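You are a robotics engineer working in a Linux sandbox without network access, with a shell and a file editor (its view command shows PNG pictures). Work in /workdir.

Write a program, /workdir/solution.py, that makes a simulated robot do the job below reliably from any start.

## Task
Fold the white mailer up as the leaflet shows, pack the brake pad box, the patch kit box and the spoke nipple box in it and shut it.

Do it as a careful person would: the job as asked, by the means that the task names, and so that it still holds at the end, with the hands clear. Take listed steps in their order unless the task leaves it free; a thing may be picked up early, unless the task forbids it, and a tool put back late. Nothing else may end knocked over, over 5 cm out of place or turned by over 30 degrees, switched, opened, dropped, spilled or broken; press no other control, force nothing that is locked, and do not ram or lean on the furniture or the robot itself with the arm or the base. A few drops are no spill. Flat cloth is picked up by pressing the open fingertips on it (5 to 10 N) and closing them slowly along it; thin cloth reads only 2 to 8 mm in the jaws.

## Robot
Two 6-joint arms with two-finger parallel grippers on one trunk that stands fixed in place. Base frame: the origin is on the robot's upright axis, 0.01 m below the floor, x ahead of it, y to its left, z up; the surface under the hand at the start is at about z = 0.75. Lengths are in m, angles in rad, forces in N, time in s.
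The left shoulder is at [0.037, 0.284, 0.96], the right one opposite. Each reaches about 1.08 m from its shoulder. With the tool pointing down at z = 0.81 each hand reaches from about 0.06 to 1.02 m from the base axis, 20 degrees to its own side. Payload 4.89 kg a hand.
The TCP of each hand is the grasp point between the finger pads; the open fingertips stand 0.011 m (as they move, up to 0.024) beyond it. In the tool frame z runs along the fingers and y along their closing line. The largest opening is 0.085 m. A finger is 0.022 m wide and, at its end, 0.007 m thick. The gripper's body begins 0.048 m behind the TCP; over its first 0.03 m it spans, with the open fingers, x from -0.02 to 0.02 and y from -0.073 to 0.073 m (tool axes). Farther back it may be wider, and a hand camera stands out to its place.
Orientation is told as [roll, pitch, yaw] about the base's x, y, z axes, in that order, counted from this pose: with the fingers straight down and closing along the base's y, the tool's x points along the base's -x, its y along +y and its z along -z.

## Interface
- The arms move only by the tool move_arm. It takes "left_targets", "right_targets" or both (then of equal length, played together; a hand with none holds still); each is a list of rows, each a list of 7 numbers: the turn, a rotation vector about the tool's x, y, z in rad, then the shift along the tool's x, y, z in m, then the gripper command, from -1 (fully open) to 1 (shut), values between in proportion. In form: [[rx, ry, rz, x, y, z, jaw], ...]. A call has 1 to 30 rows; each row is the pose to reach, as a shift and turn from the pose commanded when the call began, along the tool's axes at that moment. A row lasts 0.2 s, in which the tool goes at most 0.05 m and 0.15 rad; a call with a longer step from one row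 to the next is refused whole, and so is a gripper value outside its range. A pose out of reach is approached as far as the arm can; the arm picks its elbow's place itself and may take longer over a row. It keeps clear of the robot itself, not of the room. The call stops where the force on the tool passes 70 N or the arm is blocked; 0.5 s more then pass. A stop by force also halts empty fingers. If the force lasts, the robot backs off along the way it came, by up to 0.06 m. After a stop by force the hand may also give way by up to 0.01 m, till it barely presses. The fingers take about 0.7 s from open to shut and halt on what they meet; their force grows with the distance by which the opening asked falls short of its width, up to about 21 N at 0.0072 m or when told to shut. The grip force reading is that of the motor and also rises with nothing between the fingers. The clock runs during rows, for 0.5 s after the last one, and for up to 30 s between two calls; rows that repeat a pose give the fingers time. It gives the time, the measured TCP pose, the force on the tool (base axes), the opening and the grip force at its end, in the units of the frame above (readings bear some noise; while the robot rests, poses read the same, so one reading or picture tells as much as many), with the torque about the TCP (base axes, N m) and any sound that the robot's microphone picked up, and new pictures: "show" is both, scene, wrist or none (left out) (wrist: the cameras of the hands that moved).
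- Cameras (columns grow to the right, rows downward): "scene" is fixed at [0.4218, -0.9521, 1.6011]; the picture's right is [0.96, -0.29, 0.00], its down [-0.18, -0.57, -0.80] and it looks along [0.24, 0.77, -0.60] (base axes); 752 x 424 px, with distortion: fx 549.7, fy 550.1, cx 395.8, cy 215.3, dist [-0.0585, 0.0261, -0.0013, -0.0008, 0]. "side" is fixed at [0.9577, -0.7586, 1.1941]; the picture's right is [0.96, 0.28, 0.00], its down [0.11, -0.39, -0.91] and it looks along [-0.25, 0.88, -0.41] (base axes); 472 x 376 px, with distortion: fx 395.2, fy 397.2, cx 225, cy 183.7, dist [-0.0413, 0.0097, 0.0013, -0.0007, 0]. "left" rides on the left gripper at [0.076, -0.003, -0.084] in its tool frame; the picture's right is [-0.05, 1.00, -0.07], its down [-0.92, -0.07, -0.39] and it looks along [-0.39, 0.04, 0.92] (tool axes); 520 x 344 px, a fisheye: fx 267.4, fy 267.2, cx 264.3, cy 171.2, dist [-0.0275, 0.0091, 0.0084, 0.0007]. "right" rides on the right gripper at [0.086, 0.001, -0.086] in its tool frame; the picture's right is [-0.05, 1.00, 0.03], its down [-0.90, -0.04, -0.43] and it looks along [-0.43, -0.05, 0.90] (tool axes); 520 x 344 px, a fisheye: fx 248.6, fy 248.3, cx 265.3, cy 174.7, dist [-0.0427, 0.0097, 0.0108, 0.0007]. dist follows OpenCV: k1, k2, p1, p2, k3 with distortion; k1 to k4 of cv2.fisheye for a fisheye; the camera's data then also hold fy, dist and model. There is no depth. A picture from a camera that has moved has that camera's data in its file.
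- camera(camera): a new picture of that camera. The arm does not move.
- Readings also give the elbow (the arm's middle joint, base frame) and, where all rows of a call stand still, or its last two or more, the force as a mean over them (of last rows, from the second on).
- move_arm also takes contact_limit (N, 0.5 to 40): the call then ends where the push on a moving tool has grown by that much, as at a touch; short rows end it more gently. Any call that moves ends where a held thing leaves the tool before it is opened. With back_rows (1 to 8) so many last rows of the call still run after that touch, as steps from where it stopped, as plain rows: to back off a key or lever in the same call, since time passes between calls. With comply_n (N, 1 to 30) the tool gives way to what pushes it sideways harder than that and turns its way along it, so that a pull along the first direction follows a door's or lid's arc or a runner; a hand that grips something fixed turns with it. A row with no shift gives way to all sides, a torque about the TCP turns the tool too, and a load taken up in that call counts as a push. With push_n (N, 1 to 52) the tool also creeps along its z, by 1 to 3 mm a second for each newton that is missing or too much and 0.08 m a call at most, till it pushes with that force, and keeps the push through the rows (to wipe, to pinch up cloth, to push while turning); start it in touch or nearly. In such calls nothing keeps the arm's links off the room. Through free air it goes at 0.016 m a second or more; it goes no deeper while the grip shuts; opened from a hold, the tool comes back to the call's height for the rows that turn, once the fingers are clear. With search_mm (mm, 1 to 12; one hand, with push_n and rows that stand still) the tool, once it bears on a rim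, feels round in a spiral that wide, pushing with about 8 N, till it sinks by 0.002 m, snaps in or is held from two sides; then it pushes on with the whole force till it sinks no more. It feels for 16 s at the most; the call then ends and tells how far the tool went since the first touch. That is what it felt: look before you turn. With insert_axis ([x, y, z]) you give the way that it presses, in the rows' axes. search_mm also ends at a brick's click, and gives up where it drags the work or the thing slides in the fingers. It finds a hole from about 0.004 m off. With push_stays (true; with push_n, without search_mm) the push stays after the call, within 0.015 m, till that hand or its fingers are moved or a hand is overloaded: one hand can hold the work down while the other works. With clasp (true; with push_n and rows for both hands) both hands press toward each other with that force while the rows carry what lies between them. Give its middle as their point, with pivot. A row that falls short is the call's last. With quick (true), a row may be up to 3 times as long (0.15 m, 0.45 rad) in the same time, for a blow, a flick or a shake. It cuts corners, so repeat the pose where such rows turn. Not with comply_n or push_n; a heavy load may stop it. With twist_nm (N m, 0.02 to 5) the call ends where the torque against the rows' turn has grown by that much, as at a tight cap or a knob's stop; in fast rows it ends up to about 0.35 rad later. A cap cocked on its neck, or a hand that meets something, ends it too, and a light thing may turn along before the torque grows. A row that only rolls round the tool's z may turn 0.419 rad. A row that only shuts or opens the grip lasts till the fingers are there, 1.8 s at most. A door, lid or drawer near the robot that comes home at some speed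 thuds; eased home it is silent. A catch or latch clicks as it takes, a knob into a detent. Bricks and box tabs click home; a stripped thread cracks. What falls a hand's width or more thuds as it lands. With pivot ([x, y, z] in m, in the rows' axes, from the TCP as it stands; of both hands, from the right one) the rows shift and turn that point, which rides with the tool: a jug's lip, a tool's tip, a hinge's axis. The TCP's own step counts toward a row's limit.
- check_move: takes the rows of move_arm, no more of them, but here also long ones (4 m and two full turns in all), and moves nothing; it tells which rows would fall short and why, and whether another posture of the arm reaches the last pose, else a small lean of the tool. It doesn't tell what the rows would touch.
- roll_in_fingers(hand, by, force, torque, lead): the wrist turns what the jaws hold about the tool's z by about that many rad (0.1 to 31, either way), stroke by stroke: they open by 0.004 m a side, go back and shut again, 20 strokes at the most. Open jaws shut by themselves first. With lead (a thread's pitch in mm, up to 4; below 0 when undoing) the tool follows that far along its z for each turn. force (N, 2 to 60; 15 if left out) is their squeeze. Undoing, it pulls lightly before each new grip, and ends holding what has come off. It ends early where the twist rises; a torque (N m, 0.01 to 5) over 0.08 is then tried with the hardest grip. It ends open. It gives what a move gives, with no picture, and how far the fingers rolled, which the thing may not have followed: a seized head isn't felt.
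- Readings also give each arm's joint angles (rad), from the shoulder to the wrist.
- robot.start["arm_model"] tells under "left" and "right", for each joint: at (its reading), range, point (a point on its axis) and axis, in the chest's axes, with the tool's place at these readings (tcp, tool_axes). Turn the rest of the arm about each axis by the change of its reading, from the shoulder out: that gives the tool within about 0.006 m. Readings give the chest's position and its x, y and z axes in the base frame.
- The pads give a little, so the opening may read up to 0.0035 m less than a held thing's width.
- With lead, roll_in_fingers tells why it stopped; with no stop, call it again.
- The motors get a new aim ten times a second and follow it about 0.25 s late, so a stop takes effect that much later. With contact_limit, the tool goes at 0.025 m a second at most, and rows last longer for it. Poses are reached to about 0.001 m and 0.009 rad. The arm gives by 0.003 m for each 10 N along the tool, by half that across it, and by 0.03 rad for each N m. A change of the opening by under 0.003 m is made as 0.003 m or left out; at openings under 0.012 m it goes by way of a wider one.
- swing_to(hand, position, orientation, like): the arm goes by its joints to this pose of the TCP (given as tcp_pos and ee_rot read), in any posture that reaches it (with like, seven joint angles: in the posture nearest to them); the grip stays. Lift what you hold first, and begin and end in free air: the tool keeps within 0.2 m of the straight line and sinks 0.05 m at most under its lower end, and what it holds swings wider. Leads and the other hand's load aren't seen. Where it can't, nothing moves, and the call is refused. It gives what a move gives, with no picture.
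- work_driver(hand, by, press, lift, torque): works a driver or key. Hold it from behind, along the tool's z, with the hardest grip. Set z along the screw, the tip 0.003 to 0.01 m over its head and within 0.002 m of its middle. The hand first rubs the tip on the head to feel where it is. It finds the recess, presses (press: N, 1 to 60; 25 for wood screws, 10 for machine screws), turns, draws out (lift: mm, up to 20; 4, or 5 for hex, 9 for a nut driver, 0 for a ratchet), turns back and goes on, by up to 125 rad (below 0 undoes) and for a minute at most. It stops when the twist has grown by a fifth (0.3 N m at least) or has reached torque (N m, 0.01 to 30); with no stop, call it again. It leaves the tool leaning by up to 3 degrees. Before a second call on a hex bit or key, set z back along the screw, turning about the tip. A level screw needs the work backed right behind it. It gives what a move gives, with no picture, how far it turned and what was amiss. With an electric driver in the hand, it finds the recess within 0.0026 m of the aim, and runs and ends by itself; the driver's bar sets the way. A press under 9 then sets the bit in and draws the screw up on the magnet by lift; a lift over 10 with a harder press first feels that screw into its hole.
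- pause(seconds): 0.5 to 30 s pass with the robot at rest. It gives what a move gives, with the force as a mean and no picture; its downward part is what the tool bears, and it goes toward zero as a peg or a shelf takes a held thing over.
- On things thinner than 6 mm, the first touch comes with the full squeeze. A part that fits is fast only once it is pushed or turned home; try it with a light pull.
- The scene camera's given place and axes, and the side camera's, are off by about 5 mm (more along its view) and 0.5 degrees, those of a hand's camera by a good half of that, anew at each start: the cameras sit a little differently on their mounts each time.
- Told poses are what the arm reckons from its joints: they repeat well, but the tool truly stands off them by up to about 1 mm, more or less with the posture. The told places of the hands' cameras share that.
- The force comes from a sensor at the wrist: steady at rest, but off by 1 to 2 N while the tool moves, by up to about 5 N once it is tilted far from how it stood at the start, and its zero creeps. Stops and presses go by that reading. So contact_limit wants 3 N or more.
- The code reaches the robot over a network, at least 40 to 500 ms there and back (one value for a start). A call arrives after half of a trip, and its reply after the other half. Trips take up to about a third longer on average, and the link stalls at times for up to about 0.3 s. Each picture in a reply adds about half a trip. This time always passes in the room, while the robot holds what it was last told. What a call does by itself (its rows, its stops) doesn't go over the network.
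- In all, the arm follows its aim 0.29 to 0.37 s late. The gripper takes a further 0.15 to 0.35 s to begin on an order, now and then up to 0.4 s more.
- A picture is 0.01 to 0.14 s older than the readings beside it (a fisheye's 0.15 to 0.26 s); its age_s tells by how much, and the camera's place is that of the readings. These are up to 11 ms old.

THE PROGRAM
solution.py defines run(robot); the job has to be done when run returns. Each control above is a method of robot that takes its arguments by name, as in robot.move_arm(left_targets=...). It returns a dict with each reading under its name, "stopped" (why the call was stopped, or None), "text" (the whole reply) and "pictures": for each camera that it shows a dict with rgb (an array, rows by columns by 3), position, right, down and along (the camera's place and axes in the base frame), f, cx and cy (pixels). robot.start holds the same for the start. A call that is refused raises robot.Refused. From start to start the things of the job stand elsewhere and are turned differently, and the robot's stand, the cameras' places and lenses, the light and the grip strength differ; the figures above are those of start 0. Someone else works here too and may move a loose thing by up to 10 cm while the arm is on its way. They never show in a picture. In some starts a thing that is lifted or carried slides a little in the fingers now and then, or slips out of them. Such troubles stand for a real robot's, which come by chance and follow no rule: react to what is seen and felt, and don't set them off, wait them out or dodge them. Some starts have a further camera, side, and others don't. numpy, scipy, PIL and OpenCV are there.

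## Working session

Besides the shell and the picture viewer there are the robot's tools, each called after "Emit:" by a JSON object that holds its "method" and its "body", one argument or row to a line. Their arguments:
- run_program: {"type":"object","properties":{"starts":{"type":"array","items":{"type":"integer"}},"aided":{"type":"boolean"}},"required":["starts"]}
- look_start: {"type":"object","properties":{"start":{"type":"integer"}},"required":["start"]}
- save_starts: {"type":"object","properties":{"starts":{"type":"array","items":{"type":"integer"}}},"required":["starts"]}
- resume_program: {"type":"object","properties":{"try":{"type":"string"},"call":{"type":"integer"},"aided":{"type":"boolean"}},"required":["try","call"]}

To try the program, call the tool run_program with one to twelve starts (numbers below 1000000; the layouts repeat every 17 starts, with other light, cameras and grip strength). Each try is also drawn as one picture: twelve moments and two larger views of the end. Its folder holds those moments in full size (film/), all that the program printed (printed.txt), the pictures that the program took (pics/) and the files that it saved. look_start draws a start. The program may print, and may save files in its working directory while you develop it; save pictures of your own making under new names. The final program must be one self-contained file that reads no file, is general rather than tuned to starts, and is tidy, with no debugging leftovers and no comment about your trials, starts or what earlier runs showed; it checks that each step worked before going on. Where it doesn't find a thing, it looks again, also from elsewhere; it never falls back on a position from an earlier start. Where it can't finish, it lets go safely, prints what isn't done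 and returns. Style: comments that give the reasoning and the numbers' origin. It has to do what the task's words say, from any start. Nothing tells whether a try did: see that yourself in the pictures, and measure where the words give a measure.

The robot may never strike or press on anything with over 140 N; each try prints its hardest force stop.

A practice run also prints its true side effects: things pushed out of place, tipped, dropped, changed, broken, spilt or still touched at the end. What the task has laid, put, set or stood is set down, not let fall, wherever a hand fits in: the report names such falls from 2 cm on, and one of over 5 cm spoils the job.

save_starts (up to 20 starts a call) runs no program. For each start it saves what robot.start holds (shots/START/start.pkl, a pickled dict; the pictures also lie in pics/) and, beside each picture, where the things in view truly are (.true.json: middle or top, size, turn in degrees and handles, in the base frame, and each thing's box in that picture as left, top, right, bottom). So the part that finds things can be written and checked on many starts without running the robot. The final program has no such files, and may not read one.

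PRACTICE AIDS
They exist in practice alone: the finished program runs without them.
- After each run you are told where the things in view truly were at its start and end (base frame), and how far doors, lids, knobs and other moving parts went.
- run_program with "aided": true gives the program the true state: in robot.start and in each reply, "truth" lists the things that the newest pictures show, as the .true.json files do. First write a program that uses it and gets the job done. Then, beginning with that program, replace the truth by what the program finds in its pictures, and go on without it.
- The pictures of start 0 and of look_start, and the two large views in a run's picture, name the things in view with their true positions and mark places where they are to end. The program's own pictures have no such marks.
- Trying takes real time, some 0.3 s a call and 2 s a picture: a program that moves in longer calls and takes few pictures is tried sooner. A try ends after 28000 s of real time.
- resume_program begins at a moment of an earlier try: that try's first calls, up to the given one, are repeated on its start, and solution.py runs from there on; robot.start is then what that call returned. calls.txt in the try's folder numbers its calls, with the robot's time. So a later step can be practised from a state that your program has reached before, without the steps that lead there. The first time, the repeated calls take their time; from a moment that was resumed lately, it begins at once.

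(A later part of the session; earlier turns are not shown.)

Emit:
{"method": "run_program", "body": {
  "starts": [17,20,21,23,24,25,26,27,29,30,31,32],
  "aided": true
}}

```text
start 17: the program ran to its end; ended at 834 s after 389 calls; force stops 0; side effects: none; picture: runs/051_start17/film.png
truly, at the start (base frame, m): white mailer middle [0.609, 0.014, 0.751], turned -75.0 degrees; brake pad box middle [0.556, 0.347, 0.758], turned 41.0 degrees; white mailer inside top [0.613, 0.015, 0.753], turned -75.0 degrees; patch kit box middle [0.716, -0.285, 0.757], turned -100.0 degrees; spoke nipple box middle [0.855, -0.164, 0.758], turned -88.0 degrees; white mailer left inner wall middle [0.559, 0.205, 0.751], turned to 0.0 degrees (shut 90.0, open 0.0); white mailer left back ear middle [0.665, 0.148, 0.751], turned to 0.0 degrees (shut 90.0, open 0.0); white mailer left lid wing middle [0.753, 0.162, 0.751], turned to 0.0 degrees (shut 90.0, open 0.0); white mailer left wall top middle [0.568, 0.171, 0.751], turned to 0.0 degrees (shut 90.0, open 0.0); white mailer left outer wall middle [0.577, 0.136, 0.751], turned to -0.0 degrees (shut 90.0, open 0.0); white mailer right front ear middle [0.553, -0.119, 0.751], turned to -0.0 degrees (shut 90.0, open 0.0); white mailer right inner wall middle [0.659, -0.176, 0.751], turned to 0.0 degrees (shut 90.0, open 0.0); white mailer right wall top middle [0.65, -0.142, 0.751], turned to 0.0 degrees (shut 90.0, open 0.0); white mailer back wall middle [0.695, 0.037, 0.751], turned to -0.0 degrees (shut 90.0, open 0.0); white mailer left front ear middle [0.495, 0.103, 0.751], turned to -0.0 degrees (shut 90.0, open 0.0); white mailer lid middle [0.78, 0.059, 0.751], turned to -0.0 degrees (shut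 90.0, open 0.0)
truly, at the end (base frame, m): white mailer middle [0.632, 0.022, 0.751], turned -90.0 degrees; brake pad box middle [0.633, 0.074, 0.761], turned 0.0 degrees; white mailer inside top [0.636, 0.022, 0.753], turned -90.0 degrees; patch kit box middle [0.637, -0.029, 0.76], turned 180.0 degrees; spoke nipple box middle [0.635, 0.022, 0.761], turned 180.0 degrees; white mailer left wall top middle [0.633, 0.112, 0.816], turned to 93.2 degrees (shut 90.0, open 0.0); white mailer right wall top middle [0.632, -0.068, 0.816], turned to 93.3 degrees (shut 90.0, open 0.0); white mailer left front ear middle [0.601, 0.112, 0.783], turned to 89.5 degrees (shut 90.0, open 0.0); white mailer left outer wall middle [0.633, 0.116, 0.784], turned to 89.6 degrees (shut 90.0, open 0.0); white mailer left lid wing middle [0.634, 0.104, 0.79], turned to 89.1 degrees (shut 90.0, open 0.0); white mailer right front ear middle [0.6, -0.068, 0.783], turned to 89.5 degrees (shut 90.0, open 0.0); white mailer right outer wall middle [0.632, -0.072, 0.784], turned to 89.6 degrees (shut 90.0, open 0.0); white mailer left inner wall middle [0.633, 0.108, 0.784], turned to 86.2 degrees (shut 90.0, open 0.0); white mailer right lid wing middle [0.633, -0.06, 0.79], turned to 89.1 degrees (shut 90.0, open 0.0); white mailer right inner wall middle [0.632, -0.064, 0.784], turned to 86.1 degrees (shut 90.0, open 0.0); white mailer left back ear middle [0.663, 0.112, 0.782], turned to 89.5 degrees (shut 90.0, open 0.0)
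truly, parts that move: white mailer left inner wall turns from 90 (shut) to 0 (open) degrees: 0 at the start, 0 to 110.8 on the way, 86.2 at the end; white mailer left back ear turns from 90 (shut) to 0 (open) degrees: 0 at the start, -29.3 to 155.5 on the way, 89.5 at the end; white mailer left lid wing turns from 90 (shut) to 0 (open) degrees: 0 at the start, -0.5 to 165.4 on the way, 89.1 at the end; white mailer left wall top turns from 90 (shut) to 0 (open) degrees: 0 at the start, 0 to 98.2 on the way, 93.2 at the end; white mailer left outer wall turns from 90 (shut) to 0 (open) degrees: -0 at the start, -0 to 90.3 on the way, 89.6 at the end; white mailer right front ear turns from 90 (shut) to 0 (open) degrees: -0 at the start, -14.5 to 161.3 on the way, 89.5 at the end; white mailer right inner wall turns from 90 (shut) to 0 (open) degrees: 0 at the start, 0 to 99.2 on the way, 86.1 at the end; white mailer right wall top turns from 90 (shut) to 0 (open) degrees: 0 at the start, -0.2 to 99.2 on the way, 93.3 at the end
The mailer is folded, packed and shut.

start 20: the program ran to its end; ended at 840 s after 376 calls; force stops 0; side effects: none; picture: runs/051_start20/film.png
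truly, at the start (base frame, m): white mailer middle [0.581, 0.047, 0.738], turned -93.0 degrees; brake pad box middle [0.728, 0.329, 0.745], turned 144.0 degrees; white mailer inside top [0.585, 0.047, 0.74], turned -93.0 degrees; patch kit box middle [0.55, -0.242, 0.745], turned -144.0 degrees; spoke nipple box middle [0.624, -0.326, 0.745], turned -118.0 degrees; white mailer left inner wall middle [0.59, 0.244, 0.738], turned to 0.0 degrees (shut 90.0, open 0.0); white mailer left wall top middle [0.588, 0.209, 0.738], turned to 0.0 degrees (shut 90.0, open 0.0); white mailer left outer wall middle [0.587, 0.173, 0.738], turned to -0.0 degrees (shut 90.0, open 0.0); white mailer left front ear middle [0.499, 0.166, 0.738], turned to -0.0 degrees (shut 90.0, open 0.0); white mailer left back ear middle [0.674, 0.158, 0.738], turned to 0.0 degrees (shut 90.0, open 0.0); white mailer left lid wing middle [0.762, 0.145, 0.738], turned to 0.0 degrees (shut 90.0, open 0.0); white mailer front wall middle [0.492, 0.051, 0.738], turned to -0.0 degrees (shut 90.0, open 0.0); white mailer back wall middle [0.67, 0.043, 0.738], turned to -0.0 degrees (shut 90.0, open 0.0); white mailer right inner wall middle [0.572, -0.15, 0.738], turned to 0.0 degrees (shut 90.0, open 0.0); white mailer right wall top middle [0.573, -0.115, 0.738], turned to 0.0 degrees (shut 90.0, open 0.0); white mailer lid middle [0.757, 0.039, 0.738], turned to -0.0 degrees (shut 90.0, open 0.0)
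truly, at the end (base frame, m): white mailer middle [0.591, 0.051, 0.738], turned -89.0 degrees; brake pad box middle [0.591, 0.101, 0.748], turned -179.0 degrees; white mailer inside top [0.595, 0.052, 0.74], turned -89.0 degrees; patch kit box middle [0.597, 0.001, 0.748], turned -179.0 degrees; spoke nipple box middle [0.595, 0.051, 0.748], turned -178.0 degrees; white mailer left wall top middle [0.589, 0.142, 0.803], turned to 92.8 degrees (shut 90.0, open 0.0); white mailer right wall top middle [0.593, -0.039, 0.803], turned to 93.2 degrees (shut 90.0, open 0.0); white mailer right front ear middle [0.561, -0.039, 0.77], turned to 89.5 degrees (shut 90.0, open 0.0); white mailer left front ear middle [0.558, 0.141, 0.77], turned to 89.5 degrees (shut 90.0, open 0.0); white mailer left outer wall middle [0.589, 0.145, 0.771], turned to 89.6 degrees (shut 90.0, open 0.0); white mailer right outer wall middle [0.593, -0.042, 0.771], turned to 89.6 degrees (shut 90.0, open 0.0); white mailer left lid wing middle [0.591, 0.134, 0.777], turned to 89.1 degrees (shut 90.0, open 0.0); white mailer right lid wing middle [0.594, -0.031, 0.777], turned to 89.1 degrees (shut 90.0, open 0.0); white mailer left inner wall middle [0.59, 0.138, 0.771], turned to 86.6 degrees (shut 90.0, open 0.0); white mailer right inner wall middle [0.593, -0.035, 0.771], turned to 86.1 degrees (shut 90.0, open 0.0); white mailer left back ear middle [0.62, 0.142, 0.769], turned to 89.5 degrees (shut 90.0, open 0.0)
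truly, parts that move: white mailer left inner wall turns from 90 (shut) to 0 (open) degrees: 0 at the start, 0 to 109.4 on the way, 86.6 at the end; white mailer left wall top turns from 90 (shut) to 0 (open) degrees: 0 at the start, 0 to 99 on the way, 92.8 at the end; white mailer left outer wall turns from 90 (shut) to 0 (open) degrees: -0 at the start, -0 to 90.4 on the way, 89.6 at the end; white mailer left front ear turns from 90 (shut) to 0 (open) degrees: -0 at the start, -18.9 to 162.5 on the way, 89.5 at the end; white mailer left back ear turns from 90 (shut) to 0 (open) degrees: 0 at the start, -28 to 156 on the way, 89.5 at the end; white mailer left lid wing turns from 90 (shut) to 0 (open) degrees: 0 at the start, -1.2 to 164.2 on the way, 89.1 at the end; white mailer front wall turns from 90 (shut) to 0 (open) degrees: -0 at the start, -0 to 144.7 on the way, 89.3 at the end; white mailer back wall turns from 90 (shut) to 0 (open) degrees: -0 at the start, -0 to 91.1 on the way, 91 at the end
The mailer is folded, packed and shut.

start 21: the program ran to its end; ended at 932 s after 368 calls; force stops 0; side effects: none; picture: runs/051_start21/film.png
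truly, at the start (base frame, m): white mailer middle [0.434, -0.068, 0.742], turned -108.0 degrees; brake pad box middle [0.454, 0.364, 0.748], turned -168.0 degrees; white mailer inside top [0.438, -0.069, 0.743], turned -108.0 degrees; patch kit box middle [0.438, -0.323, 0.748], turned -99.0 degrees; spoke nipple box middle [0.579, -0.305, 0.749], turned -84.0 degrees; white mailer left inner wall middle [0.496, 0.119, 0.742], turned to 0.0 degrees (shut 90.0, open 0.0); white mailer left wall top middle [0.485, 0.086, 0.742], turned to 0.0 degrees (shut 90.0, open 0.0); white mailer left back ear middle [0.553, 0.014, 0.742], turned to 0.0 degrees (shut 90.0, open 0.0); white mailer left outer wall middle [0.474, 0.052, 0.742], turned to -0.0 degrees (shut 90.0, open 0.0); white mailer left lid wing middle [0.635, -0.023, 0.742], turned to 0.0 degrees (shut 90.0, open 0.0); white mailer left front ear middle [0.387, 0.069, 0.742], turned to -0.0 degrees (shut 90.0, open 0.0); white mailer back wall middle [0.518, -0.096, 0.742], turned to -0.0 degrees (shut 90.0, open 0.0); orange t-shirt middle [0.682, -0.563, 0.77], its own corners (two of the hem, then the upper outer ends) [[0.605, -0.542, 0.742], [0.671, -0.592, 0.745], [0.67, -0.649, 0.741], [0.628, -0.474, 0.741]], the middle of its top edge [0.781, -0.589, 0.749], 18% lying open; white mailer right lid wing middle [0.568, -0.224, 0.742], turned to 0.0 degrees (shut 90.0, open 0.0); white mailer lid middle [0.601, -0.123, 0.742], turned to -0.0 degrees (shut 90.0, open 0.0); white mailer right back ear middle [0.481, -0.204, 0.742], turned to 0.0 degrees (shut 90.0, open 0.0)
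truly, at the end (base frame, m): white mailer middle [0.52, 0.012, 0.742], turned -90.0 degrees; brake pad box middle [0.521, 0.064, 0.751], turned -180.0 degrees; white mailer inside top [0.524, 0.012, 0.743], turned -90.0 degrees; patch kit box middle [0.523, -0.041, 0.751], turned -179.0 degrees; spoke nipple box middle [0.522, 0.013, 0.752], turned 180.0 degrees; white mailer right wall top middle [0.52, -0.078, 0.807], turned to 92.9 degrees (shut 90.0, open 0.0); white mailer left wall top middle [0.52, 0.102, 0.807], turned to 92.5 degrees (shut 90.0, open 0.0); white mailer right front ear middle [0.488, -0.078, 0.773], turned to 89.5 degrees (shut 90.0, open 0.0); white mailer left front ear middle [0.488, 0.102, 0.773], turned to 89.5 degrees (shut 90.0, open 0.0); white mailer right outer wall middle [0.52, -0.082, 0.775], turned to 89.6 degrees (shut 90.0, open 0.0); white mailer left outer wall middle [0.52, 0.106, 0.775], turned to 89.6 degrees (shut 90.0, open 0.0); white mailer right lid wing middle [0.521, -0.07, 0.781], turned to 89.1 degrees (shut 90.0, open 0.0); white mailer left lid wing middle [0.521, 0.094, 0.781], turned to 89.1 degrees (shut 90.0, open 0.0); white mailer right inner wall middle [0.52, -0.074, 0.774], turned to 86.5 degrees (shut 90.0, open 0.0); white mailer left inner wall middle [0.52, 0.098, 0.775], turned to 86.8 degrees (shut 90.0, open 0.0); white mailer left back ear middle [0.551, 0.102, 0.772], turned to 89.5 degrees (shut 90.0, open 0.0)
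truly, parts that move: white mailer left inner wall turns from 90 (shut) to 0 (open) degrees: 0 at the start, 0 to 107.9 on the way, 86.8 at the end; white mailer left wall top turns from 90 (shut) to 0 (open) degrees: 0 at the start, -0.2 to 99.3 on the way, 92.5 at the end; white mailer left back ear turns from 90 (shut) to 0 (open) degrees: 0 at the start, -36.4 to 156.5 on the way, 89.5 at the end; white mailer left outer wall turns from 90 (shut) to 0 (open) degrees: -0 at the start, -0.9 to 90.4 on the way, 89.6 at the end; white mailer left lid wing turns from 90 (shut) to 0 (open) degrees: 0 at the start, -0.1 to 165.2 on the way, 89.1 at the end; white mailer left front ear turns from 90 (shut) to 0 (open) degrees: -0 at the start, -23.9 to 161.2 on the way, 89.5 at the end; white mailer back wall turns from 90 (shut) to 0 (open) degrees: -0 at the start, -0 to 91.6 on the way, 91.1 at the end; white mailer right lid wing turns from 90 (shut) to 0 (open) degrees: 0 at the start, -1.6 to 164.6 on the way, 89.1 at the end
The mailer is folded, packed and shut.

start 23: the program ran to its end; ended at 921 s after 373 calls; force stops 0; side effects: none; picture: runs/051_start23/film.png
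truly, at the start (base frame, m): white mailer middle [0.734, 0.07, 0.74], turned -107.0 degrees; brake pad box middle [0.689, 0.392, 0.747], turned -142.0 degrees; white mailer inside top [0.738, 0.069, 0.742], turned -107.0 degrees; patch kit box middle [0.754, -0.305, 0.747], turned -79.0 degrees; spoke nipple box middle [0.828, -0.284, 0.747], turned -69.0 degrees; white mailer front wall middle [0.649, 0.096, 0.74], turned to 0.0 degrees (shut 90.0, open 0.0); white mailer left front ear middle [0.684, 0.206, 0.74], turned to -0.0 degrees (shut 90.0, open 0.0); white mailer right front ear middle [0.617, -0.014, 0.74], turned to -0.0 degrees (shut 90.0, open 0.0); white mailer left outer wall middle [0.771, 0.191, 0.74], turned to -0.0 degrees (shut 90.0, open 0.0); white mailer left wall top middle [0.781, 0.225, 0.74], turned to 0.0 degrees (shut 90.0, open 0.0); white mailer right inner wall middle [0.677, -0.118, 0.74], turned to 0.0 degrees (shut 90.0, open 0.0); white mailer right wall top middle [0.687, -0.085, 0.74], turned to 0.0 degrees (shut 90.0, open 0.0); white mailer left inner wall middle [0.791, 0.259, 0.74], turned to 0.0 degrees (shut 90.0, open 0.0); white mailer right outer wall middle [0.698, -0.05, 0.74], turned to -0.0 degrees (shut 90.0, open 0.0); white mailer back wall middle [0.82, 0.045, 0.74], turned to -0.0 degrees (shut 90.0, open 0.0); white mailer left back ear middle [0.852, 0.155, 0.74], turned to 0.0 degrees (shut 90.0, open 0.0)
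truly, at the end (base frame, m): white mailer middle [0.753, 0.01, 0.74], turned -91.0 degrees; brake pad box middle [0.756, 0.063, 0.75], turned 179.0 degrees; white mailer inside top [0.757, 0.01, 0.742], turned -91.0 degrees; patch kit box middle [0.757, -0.044, 0.75], turned 179.0 degrees; spoke nipple box middle [0.757, 0.009, 0.75], turned 178.0 degrees; white mailer left wall top middle [0.755, 0.1, 0.805], turned to 91.6 degrees (shut 90.0, open 0.0); white mailer right wall top middle [0.751, -0.08, 0.805], turned to 91.2 degrees (shut 90.0, open 0.0); white mailer left front ear middle [0.723, 0.101, 0.772], turned to 89.5 degrees (shut 90.0, open 0.0); white mailer left outer wall middle [0.755, 0.104, 0.773], turned to 89.6 degrees (shut 90.0, open 0.0); white mailer right front ear middle [0.719, -0.079, 0.772], turned to 89.5 degrees (shut 90.0, open 0.0); white mailer right outer wall middle [0.751, -0.083, 0.773], turned to 89.6 degrees (shut 90.0, open 0.0); white mailer left lid wing middle [0.756, 0.093, 0.779], turned to 89.1 degrees (shut 90.0, open 0.0); white mailer right lid wing middle [0.753, -0.072, 0.779], turned to 89.5 degrees (shut 90.0, open 0.0); white mailer left inner wall middle [0.755, 0.097, 0.773], turned to 87.8 degrees (shut 90.0, open 0.0); white mailer right inner wall middle [0.751, -0.076, 0.773], turned to 88.1 degrees (shut 90.0, open 0.0); white mailer right back ear middle [0.782, -0.081, 0.771], turned to 89.5 degrees (shut 90.0, open 0.0)
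truly, parts that move: white mailer front wall turns from 90 (shut) to 0 (open) degrees: 0 at the start, 0 to 141.1 on the way, 89.2 at the end; white mailer left front ear turns from 90 (shut) to 0 (open) degrees: -0 at the start, -9.6 to 160.6 on the way, 89.5 at the end; white mailer right front ear turns from 90 (shut) to 0 (open) degrees: -0 at the start, -9.6 to 159.5 on the way, 89.5 at the end; white mailer left outer wall turns from 90 (shut) to 0 (open) degrees: -0 at the start, -0 to 90.4 on the way, 89.6 at the end; white mailer left wall top turns from 90 (shut) to 0 (open) degrees: 0 at the start, -0.2 to 98.9 on the way, 91.6 at the end; white mailer right inner wall turns from 90 (shut) to 0 (open) degrees: 0 at the start, 0 to 100.2 on the way, 88.1 at the end; white mailer right wall top turns from 90 (shut) to 0 (open) degrees: 0 at the start, 0 to 99.3 on the way, 91.2 at the end; white mailer left inner wall turns from 90 (shut) to 0 (open) degrees: 0 at the start, 0 to 109.6 on the way, 87.8 at the end
The mailer is folded, packed and shut.

start 24: the program ran to its end; ended at 800 s after 369 calls; force stops 0; side effects: none; picture: runs/051_start24/film.png
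truly, at the start (base frame, m): white mailer middle [0.395, -0.101, 0.744], turned -58.0 degrees; brake pad box middle [0.42, 0.211, 0.75], turned -86.0 degrees; white mailer inside top [0.398, -0.099, 0.745], turned -58.0 degrees; patch kit box middle [0.381, -0.386, 0.751], turned -85.0 degrees; spoke nipple box middle [0.473, -0.386, 0.75], turned -131.0 degrees; white mailer lid middle [0.544, -0.008, 0.744], turned to -0.0 degrees (shut 90.0, open 0.0); white mailer tuck flap middle [0.615, 0.037, 0.744], turned to -0.0 degrees (shut 90.0, open 0.0); white mailer left lid wing middle [0.488, 0.082, 0.744], turned to 0.0 degrees (shut 90.0, open 0.0); white mailer back wall middle [0.47, -0.054, 0.744], turned to -0.0 degrees (shut 90.0, open 0.0); white mailer right lid wing middle [0.601, -0.098, 0.744], turned to 0.0 degrees (shut 90.0, open 0.0); orange t-shirt middle [0.565, -0.674, 0.772], its own corners (two of the hem, then the upper outer ends) [[0.49, -0.644, 0.744], [0.55, -0.701, 0.747], [0.543, -0.757, 0.743], [0.521, -0.579, 0.743]], the middle of its top edge [0.659, -0.71, 0.751], 18% lying open; white mailer left back ear middle [0.408, 0.043, 0.744], turned to 0.0 degrees (shut 90.0, open 0.0); white mailer right back ear middle [0.53, -0.152, 0.744], turned to 0.0 degrees (shut 90.0, open 0.0); mailer leaflet middle [0.826, -0.138, 0.875], turned -98.0 degrees; white mailer left outer wall middle [0.328, 0.006, 0.744], turned to -0.0 degrees (shut 90.0, open 0.0); white mailer right outer wall middle [0.461, -0.208, 0.744], turned to -0.0 degrees (shut 90.0, open 0.0)
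truly, at the end (base frame, m): white mailer middle [0.518, -0.076, 0.744], turned -90.0 degrees; brake pad box middle [0.522, -0.024, 0.753], turned 0.0 degrees; white mailer inside top [0.522, -0.076, 0.745], turned -90.0 degrees; patch kit box middle [0.521, -0.13, 0.754], turned -180.0 degrees; spoke nipple box middle [0.52, -0.076, 0.753], turned -180.0 degrees; white mailer left wall top middle [0.518, 0.014, 0.809], turned to 92.9 degrees (shut 90.0, open 0.0); white mailer right wall top middle [0.519, -0.166, 0.809], turned to 93.3 degrees (shut 90.0, open 0.0); white mailer left front ear middle [0.486, 0.014, 0.775], turned to 89.5 degrees (shut 90.0, open 0.0); white mailer right front ear middle [0.487, -0.166, 0.775], turned to 89.5 degrees (shut 90.0, open 0.0); white mailer left outer wall middle [0.518, 0.018, 0.777], turned to 89.6 degrees (shut 90.0, open 0.0); white mailer right outer wall middle [0.519, -0.17, 0.777], turned to 89.6 degrees (shut 90.0, open 0.0); white mailer left lid wing middle [0.519, 0.006, 0.783], turned to 89.1 degrees (shut 90.0, open 0.0); white mailer right lid wing middle [0.52, -0.158, 0.783], turned to 89.1 degrees (shut 90.0, open 0.0); white mailer left inner wall middle [0.518, 0.01, 0.777], turned to 86.5 degrees (shut 90.0, open 0.0); white mailer right inner wall middle [0.519, -0.162, 0.777], turned to 86.1 degrees (shut 90.0, open 0.0); white mailer left back ear middle [0.549, 0.014, 0.775], turned to 89.5 degrees (shut 90.0, open 0.0)
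truly, parts that move: white mailer lid turns from 90 (shut) to 0 (open) degrees: -0 at the start, -60 to 91.2 on the way, 91.2 at the end; white mailer tuck flap turns from 90 (shut) to 0 (open) degrees: -0 at the start, -0.4 to 118.2 on the way, 88.4 at the end; white mailer left lid wing turns from 90 (shut) to 0 (open) degrees: 0 at the start, 0 to 165.4 on the way, 89.1 at the end; white mailer back wall turns from 90 (shut) to 0 (open) degrees: -0 at the start, -0 to 91.2 on the way, 91.1 at the end; white mailer right lid wing turns from 90 (shut) to 0 (open) degrees: 0 at the start, -0.6 to 163.9 on the way, 89.1 at the end; white mailer left back ear turns from 90 (shut) to 0 (open) degrees: 0 at the start, -36.4 to 156.5 on the way, 89.5 at the end; white mailer right back ear turns from 90 (shut) to 0 (open) degrees: 0 at the start, -36.4 to 158 on the way, 89.5 at the end; white mailer left outer wall turns from 90 (shut) to 0 (open) degrees: -0 at the start, -0.2 to 90.4 on the way, 89.6 at the end
The mailer is folded, packed and shut.

start 25: the program ran to its end; ended at 881 s after 373 calls; force stops 0; side effects: none; picture: runs/051_start25/film.png
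truly, at the start (base frame, m): white mailer middle [0.704, 0.06, 0.744], turned -99.0 degrees; brake pad box middle [0.871, 0.329, 0.751], turned -3.0 degrees; white mailer inside top [0.708, 0.059, 0.745], turned -99.0 degrees; patch kit box middle [0.562, -0.2, 0.75], turned -128.0 degrees; spoke nipple box middle [0.661, -0.278, 0.751], turned -135.0 degrees; white mailer right inner wall middle [0.675, -0.135, 0.744], turned to 0.0 degrees (shut 90.0, open 0.0); orange t-shirt middle [0.615, -0.547, 0.773], its own corners (two of the hem, then the upper outer ends) [[0.561, -0.488, 0.744], [0.59, -0.565, 0.747], [0.558, -0.612, 0.744], [0.617, -0.442, 0.744]], the middle of its top edge [0.684, -0.621, 0.751], 18% lying open; white mailer right wall top middle [0.68, -0.1, 0.744], turned to 0.0 degrees (shut 90.0, open 0.0); white mailer left front ear middle [0.634, 0.187, 0.744], turned to -0.0 degrees (shut 90.0, open 0.0); white mailer left inner wall middle [0.733, 0.255, 0.744], turned to 0.0 degrees (shut 90.0, open 0.0); white mailer left wall top middle [0.728, 0.22, 0.744], turned to 0.0 degrees (shut 90.0, open 0.0); white mailer left outer wall middle [0.723, 0.185, 0.744], turned to -0.0 degrees (shut 90.0, open 0.0); white mailer right outer wall middle [0.685, -0.065, 0.744], turned to -0.0 degrees (shut 90.0, open 0.0); white mailer right front ear middle [0.6, -0.041, 0.744], turned to -0.0 degrees (shut 90.0, open 0.0); white mailer right back ear middle [0.774, -0.067, 0.744], turned to 0.0 degrees (shut 90.0, open 0.0); white mailer front wall middle [0.616, 0.073, 0.744], turned to 0.0 degrees (shut 90.0, open 0.0)
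truly, at the end (base frame, m): white mailer middle [0.724, 0.013, 0.744], turned -90.0 degrees; brake pad box middle [0.727, 0.065, 0.754], turned 0.0 degrees; white mailer inside top [0.728, 0.013, 0.745], turned -90.0 degrees; patch kit box middle [0.729, -0.042, 0.753], turned 180.0 degrees; spoke nipple box middle [0.727, 0.012, 0.754], turned -180.0 degrees; white mailer left wall top middle [0.724, 0.104, 0.809], turned to 92.4 degrees (shut 90.0, open 0.0); white mailer right wall top middle [0.723, -0.077, 0.809], turned to 90.6 degrees (shut 90.0, open 0.0); white mailer left front ear middle [0.693, 0.104, 0.775], turned to 89.5 degrees (shut 90.0, open 0.0); white mailer left outer wall middle [0.724, 0.107, 0.777], turned to 89.6 degrees (shut 90.0, open 0.0); white mailer right front ear middle [0.692, -0.077, 0.775], turned to 89.5 degrees (shut 90.0, open 0.0); white mailer right outer wall middle [0.723, -0.08, 0.777], turned to 89.6 degrees (shut 90.0, open 0.0); white mailer left lid wing middle [0.726, 0.096, 0.783], turned to 89.1 degrees (shut 90.0, open 0.0); white mailer right lid wing middle [0.725, -0.069, 0.783], turned to 89.1 degrees (shut 90.0, open 0.0); white mailer left inner wall middle [0.724, 0.1, 0.777], turned to 87.0 degrees (shut 90.0, open 0.0); white mailer right inner wall middle [0.723, -0.073, 0.777], turned to 88.8 degrees (shut 90.0, open 0.0); white mailer left back ear middle [0.755, 0.103, 0.775], turned to 89.5 degrees (shut 90.0, open 0.0)
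truly, parts that move: white mailer right inner wall turns from 90 (shut) to 0 (open) degrees: 0 at the start, 0 to 109.6 on the way, 88.8 at the end; white mailer right wall top turns from 90 (shut) to 0 (open) degrees: 0 at the start, -0.2 to 98.6 on the way, 90.6 at the end; white mailer left front ear turns from 90 (shut) to 0 (open) degrees: -0 at the start, -11.6 to 161.5 on the way, 89.5 at the end; white mailer left inner wall turns from 90 (shut) to 0 (open) degrees: 0 at the start, 0 to 109.7 on the way, 87 at the end; white mailer left wall top turns from 90 (shut) to 0 (open) degrees: 0 at the start, 0 to 98.4 on the way, 92.4 at the end; white mailer left outer wall turns from 90 (shut) to 0 (open) degrees: -0 at the start, -0 to 90.4 on the way, 89.6 at the end; white mailer right outer wall turns from 90 (shut) to 0 (open) degrees: -0 at the start, -0.5 to 90.4 on the way, 89.6 at the end; white mailer right front ear turns from 90 (shut) to 0 (open) degrees: -0 at the start, -11.6 to 160.9 on the way, 89.5 at the end
The mailer is folded, packed and shut.

start 26: the program ran to its end; ended at 804 s after 379 calls; force stops 0; side effects: none; picture: runs/051_start26/film.png
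truly, at the start (base frame, m): white mailer middle [0.372, -0.033, 0.742], turned -94.0 degrees; brake pad box middle [0.349, 0.379, 0.749], turned 102.0 degrees; white mailer inside top [0.376, -0.033, 0.744], turned -94.0 degrees; patch kit box middle [0.448, -0.253, 0.749], turned -88.0 degrees; spoke nipple box middle [0.556, -0.275, 0.749], turned -67.0 degrees; white mailer left lid wing middle [0.556, 0.059, 0.742], turned to 0.0 degrees (shut 90.0, open 0.0); mailer leaflet middle [0.816, 0.109, 0.874], turned -100.0 degrees; white mailer left back ear middle [0.468, 0.075, 0.742], turned to 0.0 degrees (shut 90.0, open 0.0); white mailer left inner wall middle [0.387, 0.164, 0.742], turned to 0.0 degrees (shut 90.0, open 0.0); white mailer left wall top middle [0.385, 0.129, 0.742], turned to 0.0 degrees (shut 90.0, open 0.0); orange t-shirt middle [0.665, -0.503, 0.771], its own corners (two of the hem, then the upper outer ends) [[0.586, -0.488, 0.743], [0.656, -0.532, 0.746], [0.659, -0.589, 0.742], [0.603, -0.418, 0.742]], the middle of its top edge [0.765, -0.52, 0.75], 18% lying open; white mailer left outer wall middle [0.382, 0.093, 0.742], turned to -0.0 degrees (shut 90.0, open 0.0); white mailer lid middle [0.548, -0.047, 0.742], turned to -0.0 degrees (shut 90.0, open 0.0); white mailer tuck flap middle [0.631, -0.053, 0.742], turned to -0.0 degrees (shut 90.0, open 0.0); white mailer back wall middle [0.461, -0.04, 0.742], turned to -0.0 degrees (shut 90.0, open 0.0); white mailer right lid wing middle [0.54, -0.152, 0.742], turned to 0.0 degrees (shut 90.0, open 0.0)
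truly, at the end (base frame, m): white mailer middle [0.525, 0.05, 0.742], turned -90.0 degrees; brake pad box middle [0.527, 0.104, 0.752], turned -179.0 degrees; white mailer inside top [0.529, 0.05, 0.744], turned -90.0 degrees; patch kit box middle [0.529, -0.008, 0.752], turned 180.0 degrees; spoke nipple box middle [0.528, 0.049, 0.752], turned -180.0 degrees; white mailer left wall top middle [0.524, 0.14, 0.807], turned to 93.8 degrees (shut 90.0, open 0.0); white mailer right wall top middle [0.526, -0.041, 0.807], turned to 93.5 degrees (shut 90.0, open 0.0); white mailer left outer wall middle [0.524, 0.143, 0.775], turned to 89.6 degrees (shut 90.0, open 0.0); white mailer right outer wall middle [0.526, -0.044, 0.775], turned to 89.6 degrees (shut 90.0, open 0.0); white mailer left lid wing middle [0.526, 0.132, 0.781], turned to 89.1 degrees (shut 90.0, open 0.0); white mailer right lid wing middle [0.527, -0.033, 0.781], turned to 89.1 degrees (shut 90.0, open 0.0); white mailer left inner wall middle [0.524, 0.136, 0.775], turned to 85.6 degrees (shut 90.0, open 0.0); white mailer right inner wall middle [0.526, -0.037, 0.775], turned to 85.9 degrees (shut 90.0, open 0.0); white mailer right back ear middle [0.557, -0.04, 0.773], turned to 89.5 degrees (shut 90.0, open 0.0); white mailer lid middle [0.525, 0.05, 0.805], turned to 91.2 degrees (shut 90.0, open 0.0); white mailer front wall middle [0.468, 0.049, 0.775], turned to 89.2 degrees (shut 90.0, open 0.0)
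truly, parts that move: white mailer left lid wing turns from 90 (shut) to 0 (open) degrees: 0 at the start, -0.6 to 163.4 on the way, 89.1 at the end; white mailer left back ear turns from 90 (shut) to 0 (open) degrees: 0 at the start, -32.9 to 157.1 on the way, 89.5 at the end; white mailer left inner wall turns from 90 (shut) to 0 (open) degrees: 0 at the start, 0 to 109.5 on the way, 85.6 at the end; white mailer left wall top turns from 90 (shut) to 0 (open) degrees: 0 at the start, -0.2 to 98 on the way, 93.8 at the end; white mailer left outer wall turns from 90 (shut) to 0 (open) degrees: -0 at the start, -0.8 to 90.4 on the way, 89.6 at the end; white mailer lid turns from 90 (shut) to 0 (open) degrees: -0 at the start, -59.4 to 91.2 on the way, 91.2 at the end; white mailer tuck flap turns from 90 (shut) to 0 (open) degrees: -0 at the start, -0.1 to 118.3 on the way, 88.4 at the end; white mailer back wall turns from 90 (shut) to 0 (open) degrees: -0 at the start, -0 to 92.4 on the way, 91.1 at the end
The mailer is folded, packed and shut.

start 27: the program ran to its end; ended at 395 s after 170 calls; force stops 0; side effects: none; picture: runs/051_start27/film.png
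truly, at the start (base frame, m): white mailer middle [0.377, 0.022, 0.742], turned -54.0 degrees; brake pad box middle [0.361, 0.431, 0.749], turned -29.0 degrees; white mailer inside top [0.38, 0.024, 0.744], turned -54.0 degrees; patch kit box middle [0.435, -0.257, 0.749], turned -90.0 degrees; spoke nipple box middle [0.528, -0.222, 0.749], turned -95.0 degrees; white mailer left lid wing middle [0.458, 0.211, 0.742], turned to 0.0 degrees (shut 90.0, open 0.0); white mailer tuck flap middle [0.588, 0.174, 0.742], turned to -0.0 degrees (shut 90.0, open 0.0); white mailer lid middle [0.52, 0.125, 0.742], turned to -0.0 degrees (shut 90.0, open 0.0); orange t-shirt middle [0.664, -0.486, 0.771], its own corners (two of the hem, then the upper outer ends) [[0.586, -0.468, 0.742], [0.654, -0.515, 0.745], [0.655, -0.572, 0.742], [0.606, -0.399, 0.742]], the middle of its top edge [0.763, -0.507, 0.75], 18% lying open; white mailer left back ear middle [0.381, 0.167, 0.742], turned to 0.0 degrees (shut 90.0, open 0.0); white mailer back wall middle [0.449, 0.074, 0.742], turned to -0.0 degrees (shut 90.0, open 0.0); white mailer right lid wing middle [0.582, 0.04, 0.742], turned to 0.0 degrees (shut 90.0, open 0.0); white mailer left outer wall middle [0.303, 0.124, 0.742], turned to -0.0 degrees (shut 90.0, open 0.0); white mailer right inner wall middle [0.492, -0.138, 0.742], turned to 0.0 degrees (shut 90.0, open 0.0); white mailer left wall top middle [0.282, 0.153, 0.742], turned to -0.0 degrees (shut 90.0, open 0.0); white mailer right back ear middle [0.515, -0.02, 0.742], turned to 0.0 degrees (shut 90.0, open 0.0)
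truly, at the end (base frame, m): white mailer middle [0.449, 0.056, 0.742], turned -68.0 degrees; brake pad box middle [0.361, 0.431, 0.749], turned -29.0 degrees; white mailer inside top [0.453, 0.057, 0.744], turned -68.0 degrees; patch kit box middle [0.435, -0.257, 0.749], turned -90.0 degrees; spoke nipple box middle [0.528, -0.222, 0.749], turned -95.0 degrees; white mailer right outer wall middle [0.497, -0.061, 0.742], turned to 0.4 degrees (shut 90.0, open 0.0); white mailer back wall middle [0.527, 0.087, 0.76], turned to 33.1 degrees (shut 90.0, open 0.0); white mailer right back ear middle [0.569, -0.02, 0.759], turned to 0.0 degrees (shut 90.0, open 0.0); white mailer front wall middle [0.368, 0.023, 0.75], turned to 14.6 degrees (shut 90.0, open 0.0); white mailer right front ear middle [0.412, -0.083, 0.75], turned to -0.0 degrees (shut 90.0, open 0.0); white mailer right wall top middle [0.51, -0.094, 0.743], turned to -0.0 degrees (shut 90.0, open 0.0); white mailer right lid wing middle [0.635, 0.017, 0.808], turned to 0.1 degrees (shut 90.0, open 0.0); white mailer lid middle [0.594, 0.115, 0.808], turned to 0.5 degrees (shut 90.0, open 0.0); white mailer right inner wall middle [0.524, -0.127, 0.743], turned to -0.0 degrees (shut 90.0, open 0.0); white mailer left back ear middle [0.482, 0.193, 0.759], turned to 0.0 degrees (shut 90.0, open 0.0); white mailer left outer wall middle [0.402, 0.172, 0.743], turned to 0.5 degrees (shut 90.0, open 0.0)
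truly, parts that move: white mailer left lid wing turns from 90 (shut) to 0 (open) degrees: 0 at the start, 0 to 3.7 on the way, 1.2 at the end; white mailer tuck flap turns from 90 (shut) to 0 (open) degrees: -0 at the start, -0.5 to 1.2 on the way, 1 at the end; white mailer lid turns from 90 (shut) to 0 (open) degrees: -0 at the start, -0 to 10.4 on the way, 0.5 at the end; white mailer left back ear turns from 90 (shut) to 0 (open) degrees: 0 at the start, 0 to 0 on the way, 0 at the end; white mailer back wall turns from 90 (shut) to 0 (open) degrees: -0 at the start, -0 to 83.6 on the way, 33.1 at the end; white mailer right lid wing turns from 90 (shut) to 0 (open) degrees: 0 at the start, -0.1 to 0.1 on the way, 0.1 at the end; white mailer left outer wall turns from 90 (shut) to 0 (open) degrees: -0 at the start, -0 to 2.5 on the way, 0.5 at the end; white mailer right inner wall turns from 90 (shut) to 0 (open) degrees: 0 at the start, 0 to 0 on the way, -0 at the end
Stopped, because lifting the front wall didn't work. Not done: folding it, packing it, shutting it

start 29: the program ran to its end; ended at 853 s after 400 calls; force stops 0; side effects: none; picture: runs/051_start29/film.png
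truly, at the start (base frame, m): white mailer middle [0.605, -0.047, 0.75], turned -55.0 degrees; brake pad box middle [0.591, 0.289, 0.756], turned -69.0 degrees; white mailer inside top [0.608, -0.045, 0.752], turned -55.0 degrees; patch kit box middle [0.621, -0.3, 0.757], turned -94.0 degrees; spoke nipple box middle [0.767, -0.333, 0.757], turned -90.0 degrees; white mailer right front ear middle [0.598, -0.192, 0.75], turned to -0.0 degrees (shut 90.0, open 0.0); white mailer right inner wall middle [0.717, -0.209, 0.75], turned to 0.0 degrees (shut 90.0, open 0.0); white mailer left lid wing middle [0.689, 0.141, 0.75], turned to 0.0 degrees (shut 90.0, open 0.0); white mailer right wall top middle [0.697, -0.18, 0.75], turned to 0.0 degrees (shut 90.0, open 0.0); white mailer right outer wall middle [0.676, -0.151, 0.75], turned to -0.0 degrees (shut 90.0, open 0.0); white mailer left back ear middle [0.611, 0.097, 0.75], turned to 0.0 degrees (shut 90.0, open 0.0); white mailer tuck flap middle [0.818, 0.101, 0.75], turned to -0.0 degrees (shut 90.0, open 0.0); white mailer lid middle [0.75, 0.053, 0.75], turned to -0.0 degrees (shut 90.0, open 0.0); white mailer left inner wall middle [0.492, 0.115, 0.75], turned to 0.0 degrees (shut 90.0, open 0.0); white mailer left wall top middle [0.512, 0.086, 0.75], turned to 0.0 degrees (shut 90.0, open 0.0); white mailer front wall middle [0.532, -0.098, 0.75], turned to 0.0 degrees (shut 90.0, open 0.0)
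truly, at the end (base frame, m): white mailer middle [0.61, -0.005, 0.75], turned -90.0 degrees; brake pad box middle [0.613, 0.044, 0.759], turned 0.0 degrees; white mailer inside top [0.614, -0.005, 0.752], turned -90.0 degrees; patch kit box middle [0.614, -0.055, 0.76], turned 180.0 degrees; spoke nipple box middle [0.613, -0.006, 0.76], turned 180.0 degrees; white mailer right wall top middle [0.609, -0.095, 0.815], turned to 91.4 degrees (shut 90.0, open 0.0); white mailer left wall top middle [0.61, 0.085, 0.816], turned to 89.6 degrees (shut 90.0, open 0.0); white mailer right front ear middle [0.577, -0.095, 0.782], turned to 89.5 degrees (shut 90.0, open 0.0); white mailer left front ear middle [0.579, 0.085, 0.782], turned to 89.5 degrees (shut 90.0, open 0.0); white mailer right outer wall middle [0.609, -0.099, 0.783], turned to 89.6 degrees (shut 90.0, open 0.0); white mailer left outer wall middle [0.61, 0.088, 0.783], turned to 89.6 degrees (shut 90.0, open 0.0); white mailer right lid wing middle [0.61, -0.088, 0.789], turned to 89.1 degrees (shut 90.0, open 0.0); white mailer left lid wing middle [0.611, 0.077, 0.789], turned to 89.1 degrees (shut 90.0, open 0.0); white mailer right inner wall middle [0.609, -0.092, 0.783], turned to 87.9 degrees (shut 90.0, open 0.0); white mailer left inner wall middle [0.61, 0.081, 0.784], turned to 89.8 degrees (shut 90.0, open 0.0); white mailer right back ear middle [0.64, -0.095, 0.781], turned to 89.5 degrees (shut 90.0, open 0.0)
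truly, parts that move: white mailer right front ear turns from 90 (shut) to 0 (open) degrees: -0 at the start, -20.5 to 162.7 on the way, 89.5 at the end; white mailer right inner wall turns from 90 (shut) to 0 (open) degrees: 0 at the start, 0 to 108.8 on the way, 87.9 at the end; white mailer left lid wing turns from 90 (shut) to 0 (open) degrees: 0 at the start, 0 to 168.2 on the way, 89.1 at the end; white mailer right wall top turns from 90 (shut) to 0 (open) degrees: 0 at the start, -0.2 to 99.2 on the way, 91.4 at the end; white mailer right outer wall turns from 90 (shut) to 0 (open) degrees: -0 at the start, -0.1 to 90.4 on the way, 89.6 at the end; white mailer left back ear turns from 90 (shut) to 0 (open) degrees: 0 at the start, -32.8 to 154 on the way, 89.5 at the end; white mailer tuck flap turns from 90 (shut) to 0 (open) degrees: -0 at the start, -0.6 to 117.5 on the way, 88.3 at the end; white mailer lid turns from 90 (shut) to 0 (open) degrees: -0 at the start, -57.2 to 91.3 on the way, 91.3 at the end
The mailer is folded, packed and shut.

start 30: the program ran to its end; ended at 876 s after 369 calls; force stops 0; side effects: none; picture: runs/051_start30/film.png
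truly, at the start (base frame, m): white mailer middle [0.432, 0.057, 0.732], turned -105.0 degrees; brake pad box middle [0.389, 0.396, 0.739], turned -99.0 degrees; white mailer inside top [0.436, 0.056, 0.733], turned -105.0 degrees; patch kit box middle [0.492, -0.264, 0.738], turned -90.0 degrees; spoke nipple box middle [0.619, -0.265, 0.739], turned -56.0 degrees; white mailer right lid wing middle [0.576, -0.09, 0.732], turned to 0.0 degrees (shut 90.0, open 0.0); white mailer right back ear middle [0.488, -0.076, 0.732], turned to 0.0 degrees (shut 90.0, open 0.0); white mailer right inner wall middle [0.382, -0.133, 0.732], turned to 0.0 degrees (shut 90.0, open 0.0); white mailer right wall top middle [0.391, -0.099, 0.732], turned to 0.0 degrees (shut 90.0, open 0.0); white mailer right outer wall middle [0.4, -0.065, 0.732], turned to -0.0 degrees (shut 90.0, open 0.0); mailer leaflet middle [0.867, 0.135, 0.863], turned -101.0 degrees; white mailer lid middle [0.603, 0.012, 0.732], turned to -0.0 degrees (shut 90.0, open 0.0); white mailer left inner wall middle [0.483, 0.248, 0.732], turned to 0.0 degrees (shut 90.0, open 0.0); white mailer back wall middle [0.519, 0.034, 0.732], turned to -0.0 degrees (shut 90.0, open 0.0); white mailer left lid wing middle [0.63, 0.115, 0.732], turned to 0.0 degrees (shut 90.0, open 0.0); white mailer tuck flap middle [0.684, -0.009, 0.732], turned to -0.0 degrees (shut 90.0, open 0.0)
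truly, at the end (base frame, m): white mailer middle [0.527, 0.036, 0.732], turned -89.0 degrees; brake pad box middle [0.529, 0.088, 0.742], turned 2.0 degrees; white mailer inside top [0.531, 0.036, 0.733], turned -89.0 degrees; patch kit box middle [0.532, -0.02, 0.741], turned -178.0 degrees; spoke nipple box middle [0.53, 0.035, 0.742], turned 2.0 degrees; white mailer left wall top middle [0.525, 0.126, 0.797], turned to 92.5 degrees (shut 90.0, open 0.0); white mailer right wall top middle [0.529, -0.054, 0.797], turned to 93.6 degrees (shut 90.0, open 0.0); white mailer right front ear middle [0.497, -0.055, 0.763], turned to 89.5 degrees (shut 90.0, open 0.0); white mailer left front ear middle [0.493, 0.125, 0.763], turned to 89.5 degrees (shut 90.0, open 0.0); white mailer left outer wall middle [0.525, 0.129, 0.764], turned to 89.6 degrees (shut 90.0, open 0.0); white mailer right outer wall middle [0.529, -0.058, 0.764], turned to 89.6 degrees (shut 90.0, open 0.0); white mailer left lid wing middle [0.526, 0.118, 0.77], turned to 89.1 degrees (shut 90.0, open 0.0); white mailer right lid wing middle [0.53, -0.046, 0.77], turned to 89.2 degrees (shut 90.0, open 0.0); white mailer left inner wall middle [0.525, 0.122, 0.764], turned to 86.8 degrees (shut 90.0, open 0.0); white mailer right inner wall middle [0.529, -0.051, 0.764], turned to 85.8 degrees (shut 90.0, open 0.0); white mailer left back ear middle [0.555, 0.127, 0.762], turned to 89.5 degrees (shut 90.0, open 0.0)
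truly, parts that move: white mailer right lid wing turns from 90 (shut) to 0 (open) degrees: 0 at the start, -0.4 to 163.8 on the way, 89.2 at the end; white mailer right back ear turns from 90 (shut) to 0 (open) degrees: 0 at the start, -28.6 to 157.1 on the way, 89.5 at the end; white mailer right inner wall turns from 90 (shut) to 0 (open) degrees: 0 at the start, 0 to 109.6 on the way, 85.8 at the end; white mailer right wall top turns from 90 (shut) to 0 (open) degrees: 0 at the start, -0.2 to 98.9 on the way, 93.6 at the end; white mailer right outer wall turns from 90 (shut) to 0 (open) degrees: -0 at the start, -0.9 to 90.4 on the way, 89.6 at the end; white mailer lid turns from 90 (shut) to 0 (open) degrees: -0 at the start, -58.4 to 91.3 on the way, 91.3 at the end; white mailer left inner wall turns from 90 (shut) to 0 (open) degrees: 0 at the start, 0 to 110.1 on the way, 86.8 at the end; white mailer back wall turns from 90 (shut) to 0 (open) degrees: -0 at the start, -0 to 92.4 on the way, 91.1 at the end
The mailer is folded, packed and shut.

start 31: the program ran to its end; ended at 959 s after 401 calls; force stops 0; side effects: none; picture: runs/051_start31/film.png
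truly, at the start (base frame, m): white mailer middle [0.733, -0.02, 0.749], turned -94.0 degrees; brake pad box middle [0.799, 0.28, 0.757], turned 174.0 degrees; white mailer inside top [0.737, -0.02, 0.751], turned -94.0 degrees; patch kit box middle [0.801, -0.29, 0.756], turned -120.0 degrees; spoke nipple box middle [0.881, -0.245, 0.755], turned -109.0 degrees; white mailer right inner wall middle [0.719, -0.217, 0.749], turned to 0.0 degrees (shut 90.0, open 0.0); white mailer left inner wall middle [0.748, 0.177, 0.749], turned to 0.0 degrees (shut 90.0, open 0.0); white mailer right wall top middle [0.721, -0.181, 0.749], turned to 0.0 degrees (shut 90.0, open 0.0); white mailer right front ear middle [0.637, -0.128, 0.749], turned to -0.0 degrees (shut 90.0, open 0.0); white mailer left wall top middle [0.745, 0.141, 0.749], turned to 0.0 degrees (shut 90.0, open 0.0); white mailer left front ear middle [0.654, 0.101, 0.749], turned to -0.0 degrees (shut 90.0, open 0.0); white mailer right outer wall middle [0.724, -0.146, 0.749], turned to -0.0 degrees (shut 90.0, open 0.0); white mailer left outer wall middle [0.742, 0.106, 0.749], turned to -0.0 degrees (shut 90.0, open 0.0); white mailer right back ear middle [0.812, -0.141, 0.749], turned to 0.0 degrees (shut 90.0, open 0.0); white mailer left back ear middle [0.829, 0.088, 0.749], turned to 0.0 degrees (shut 90.0, open 0.0); white mailer front wall middle [0.645, -0.014, 0.749], turned to 0.0 degrees (shut 90.0, open 0.0)
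truly, at the end (base frame, m): white mailer middle [0.744, 0.021, 0.749], turned -94.0 degrees; brake pad box middle [0.75, 0.069, 0.76], turned 176.0 degrees; white mailer inside top [0.748, 0.021, 0.751], turned -94.0 degrees; patch kit box middle [0.744, -0.03, 0.759], turned 176.0 degrees; spoke nipple box middle [0.749, 0.019, 0.758], turned 176.0 degrees; white mailer right wall top middle [0.738, -0.069, 0.814], turned to 92.5 degrees (shut 90.0, open 0.0); white mailer left wall top middle [0.75, 0.111, 0.814], turned to 92.8 degrees (shut 90.0, open 0.0); white mailer left front ear middle [0.718, 0.113, 0.781], turned to 89.5 degrees (shut 90.0, open 0.0); white mailer right outer wall middle [0.738, -0.072, 0.782], turned to 89.6 degrees (shut 90.0, open 0.0); white mailer left outer wall middle [0.75, 0.114, 0.782], turned to 89.6 degrees (shut 90.0, open 0.0); white mailer right front ear middle [0.706, -0.067, 0.781], turned to 89.5 degrees (shut 90.0, open 0.0); white mailer right lid wing middle [0.74, -0.06, 0.788], turned to 91.4 degrees (shut 90.0, open 0.0); white mailer left lid wing middle [0.751, 0.103, 0.788], turned to 89.1 degrees (shut 90.0, open 0.0); white mailer right inner wall middle [0.738, -0.065, 0.782], turned to 86.9 degrees (shut 90.0, open 0.0); white mailer left inner wall middle [0.75, 0.107, 0.782], turned to 86.6 degrees (shut 90.0, open 0.0); white mailer right back ear middle [0.769, -0.071, 0.78], turned to 89.5 degrees (shut 90.0, open 0.0)
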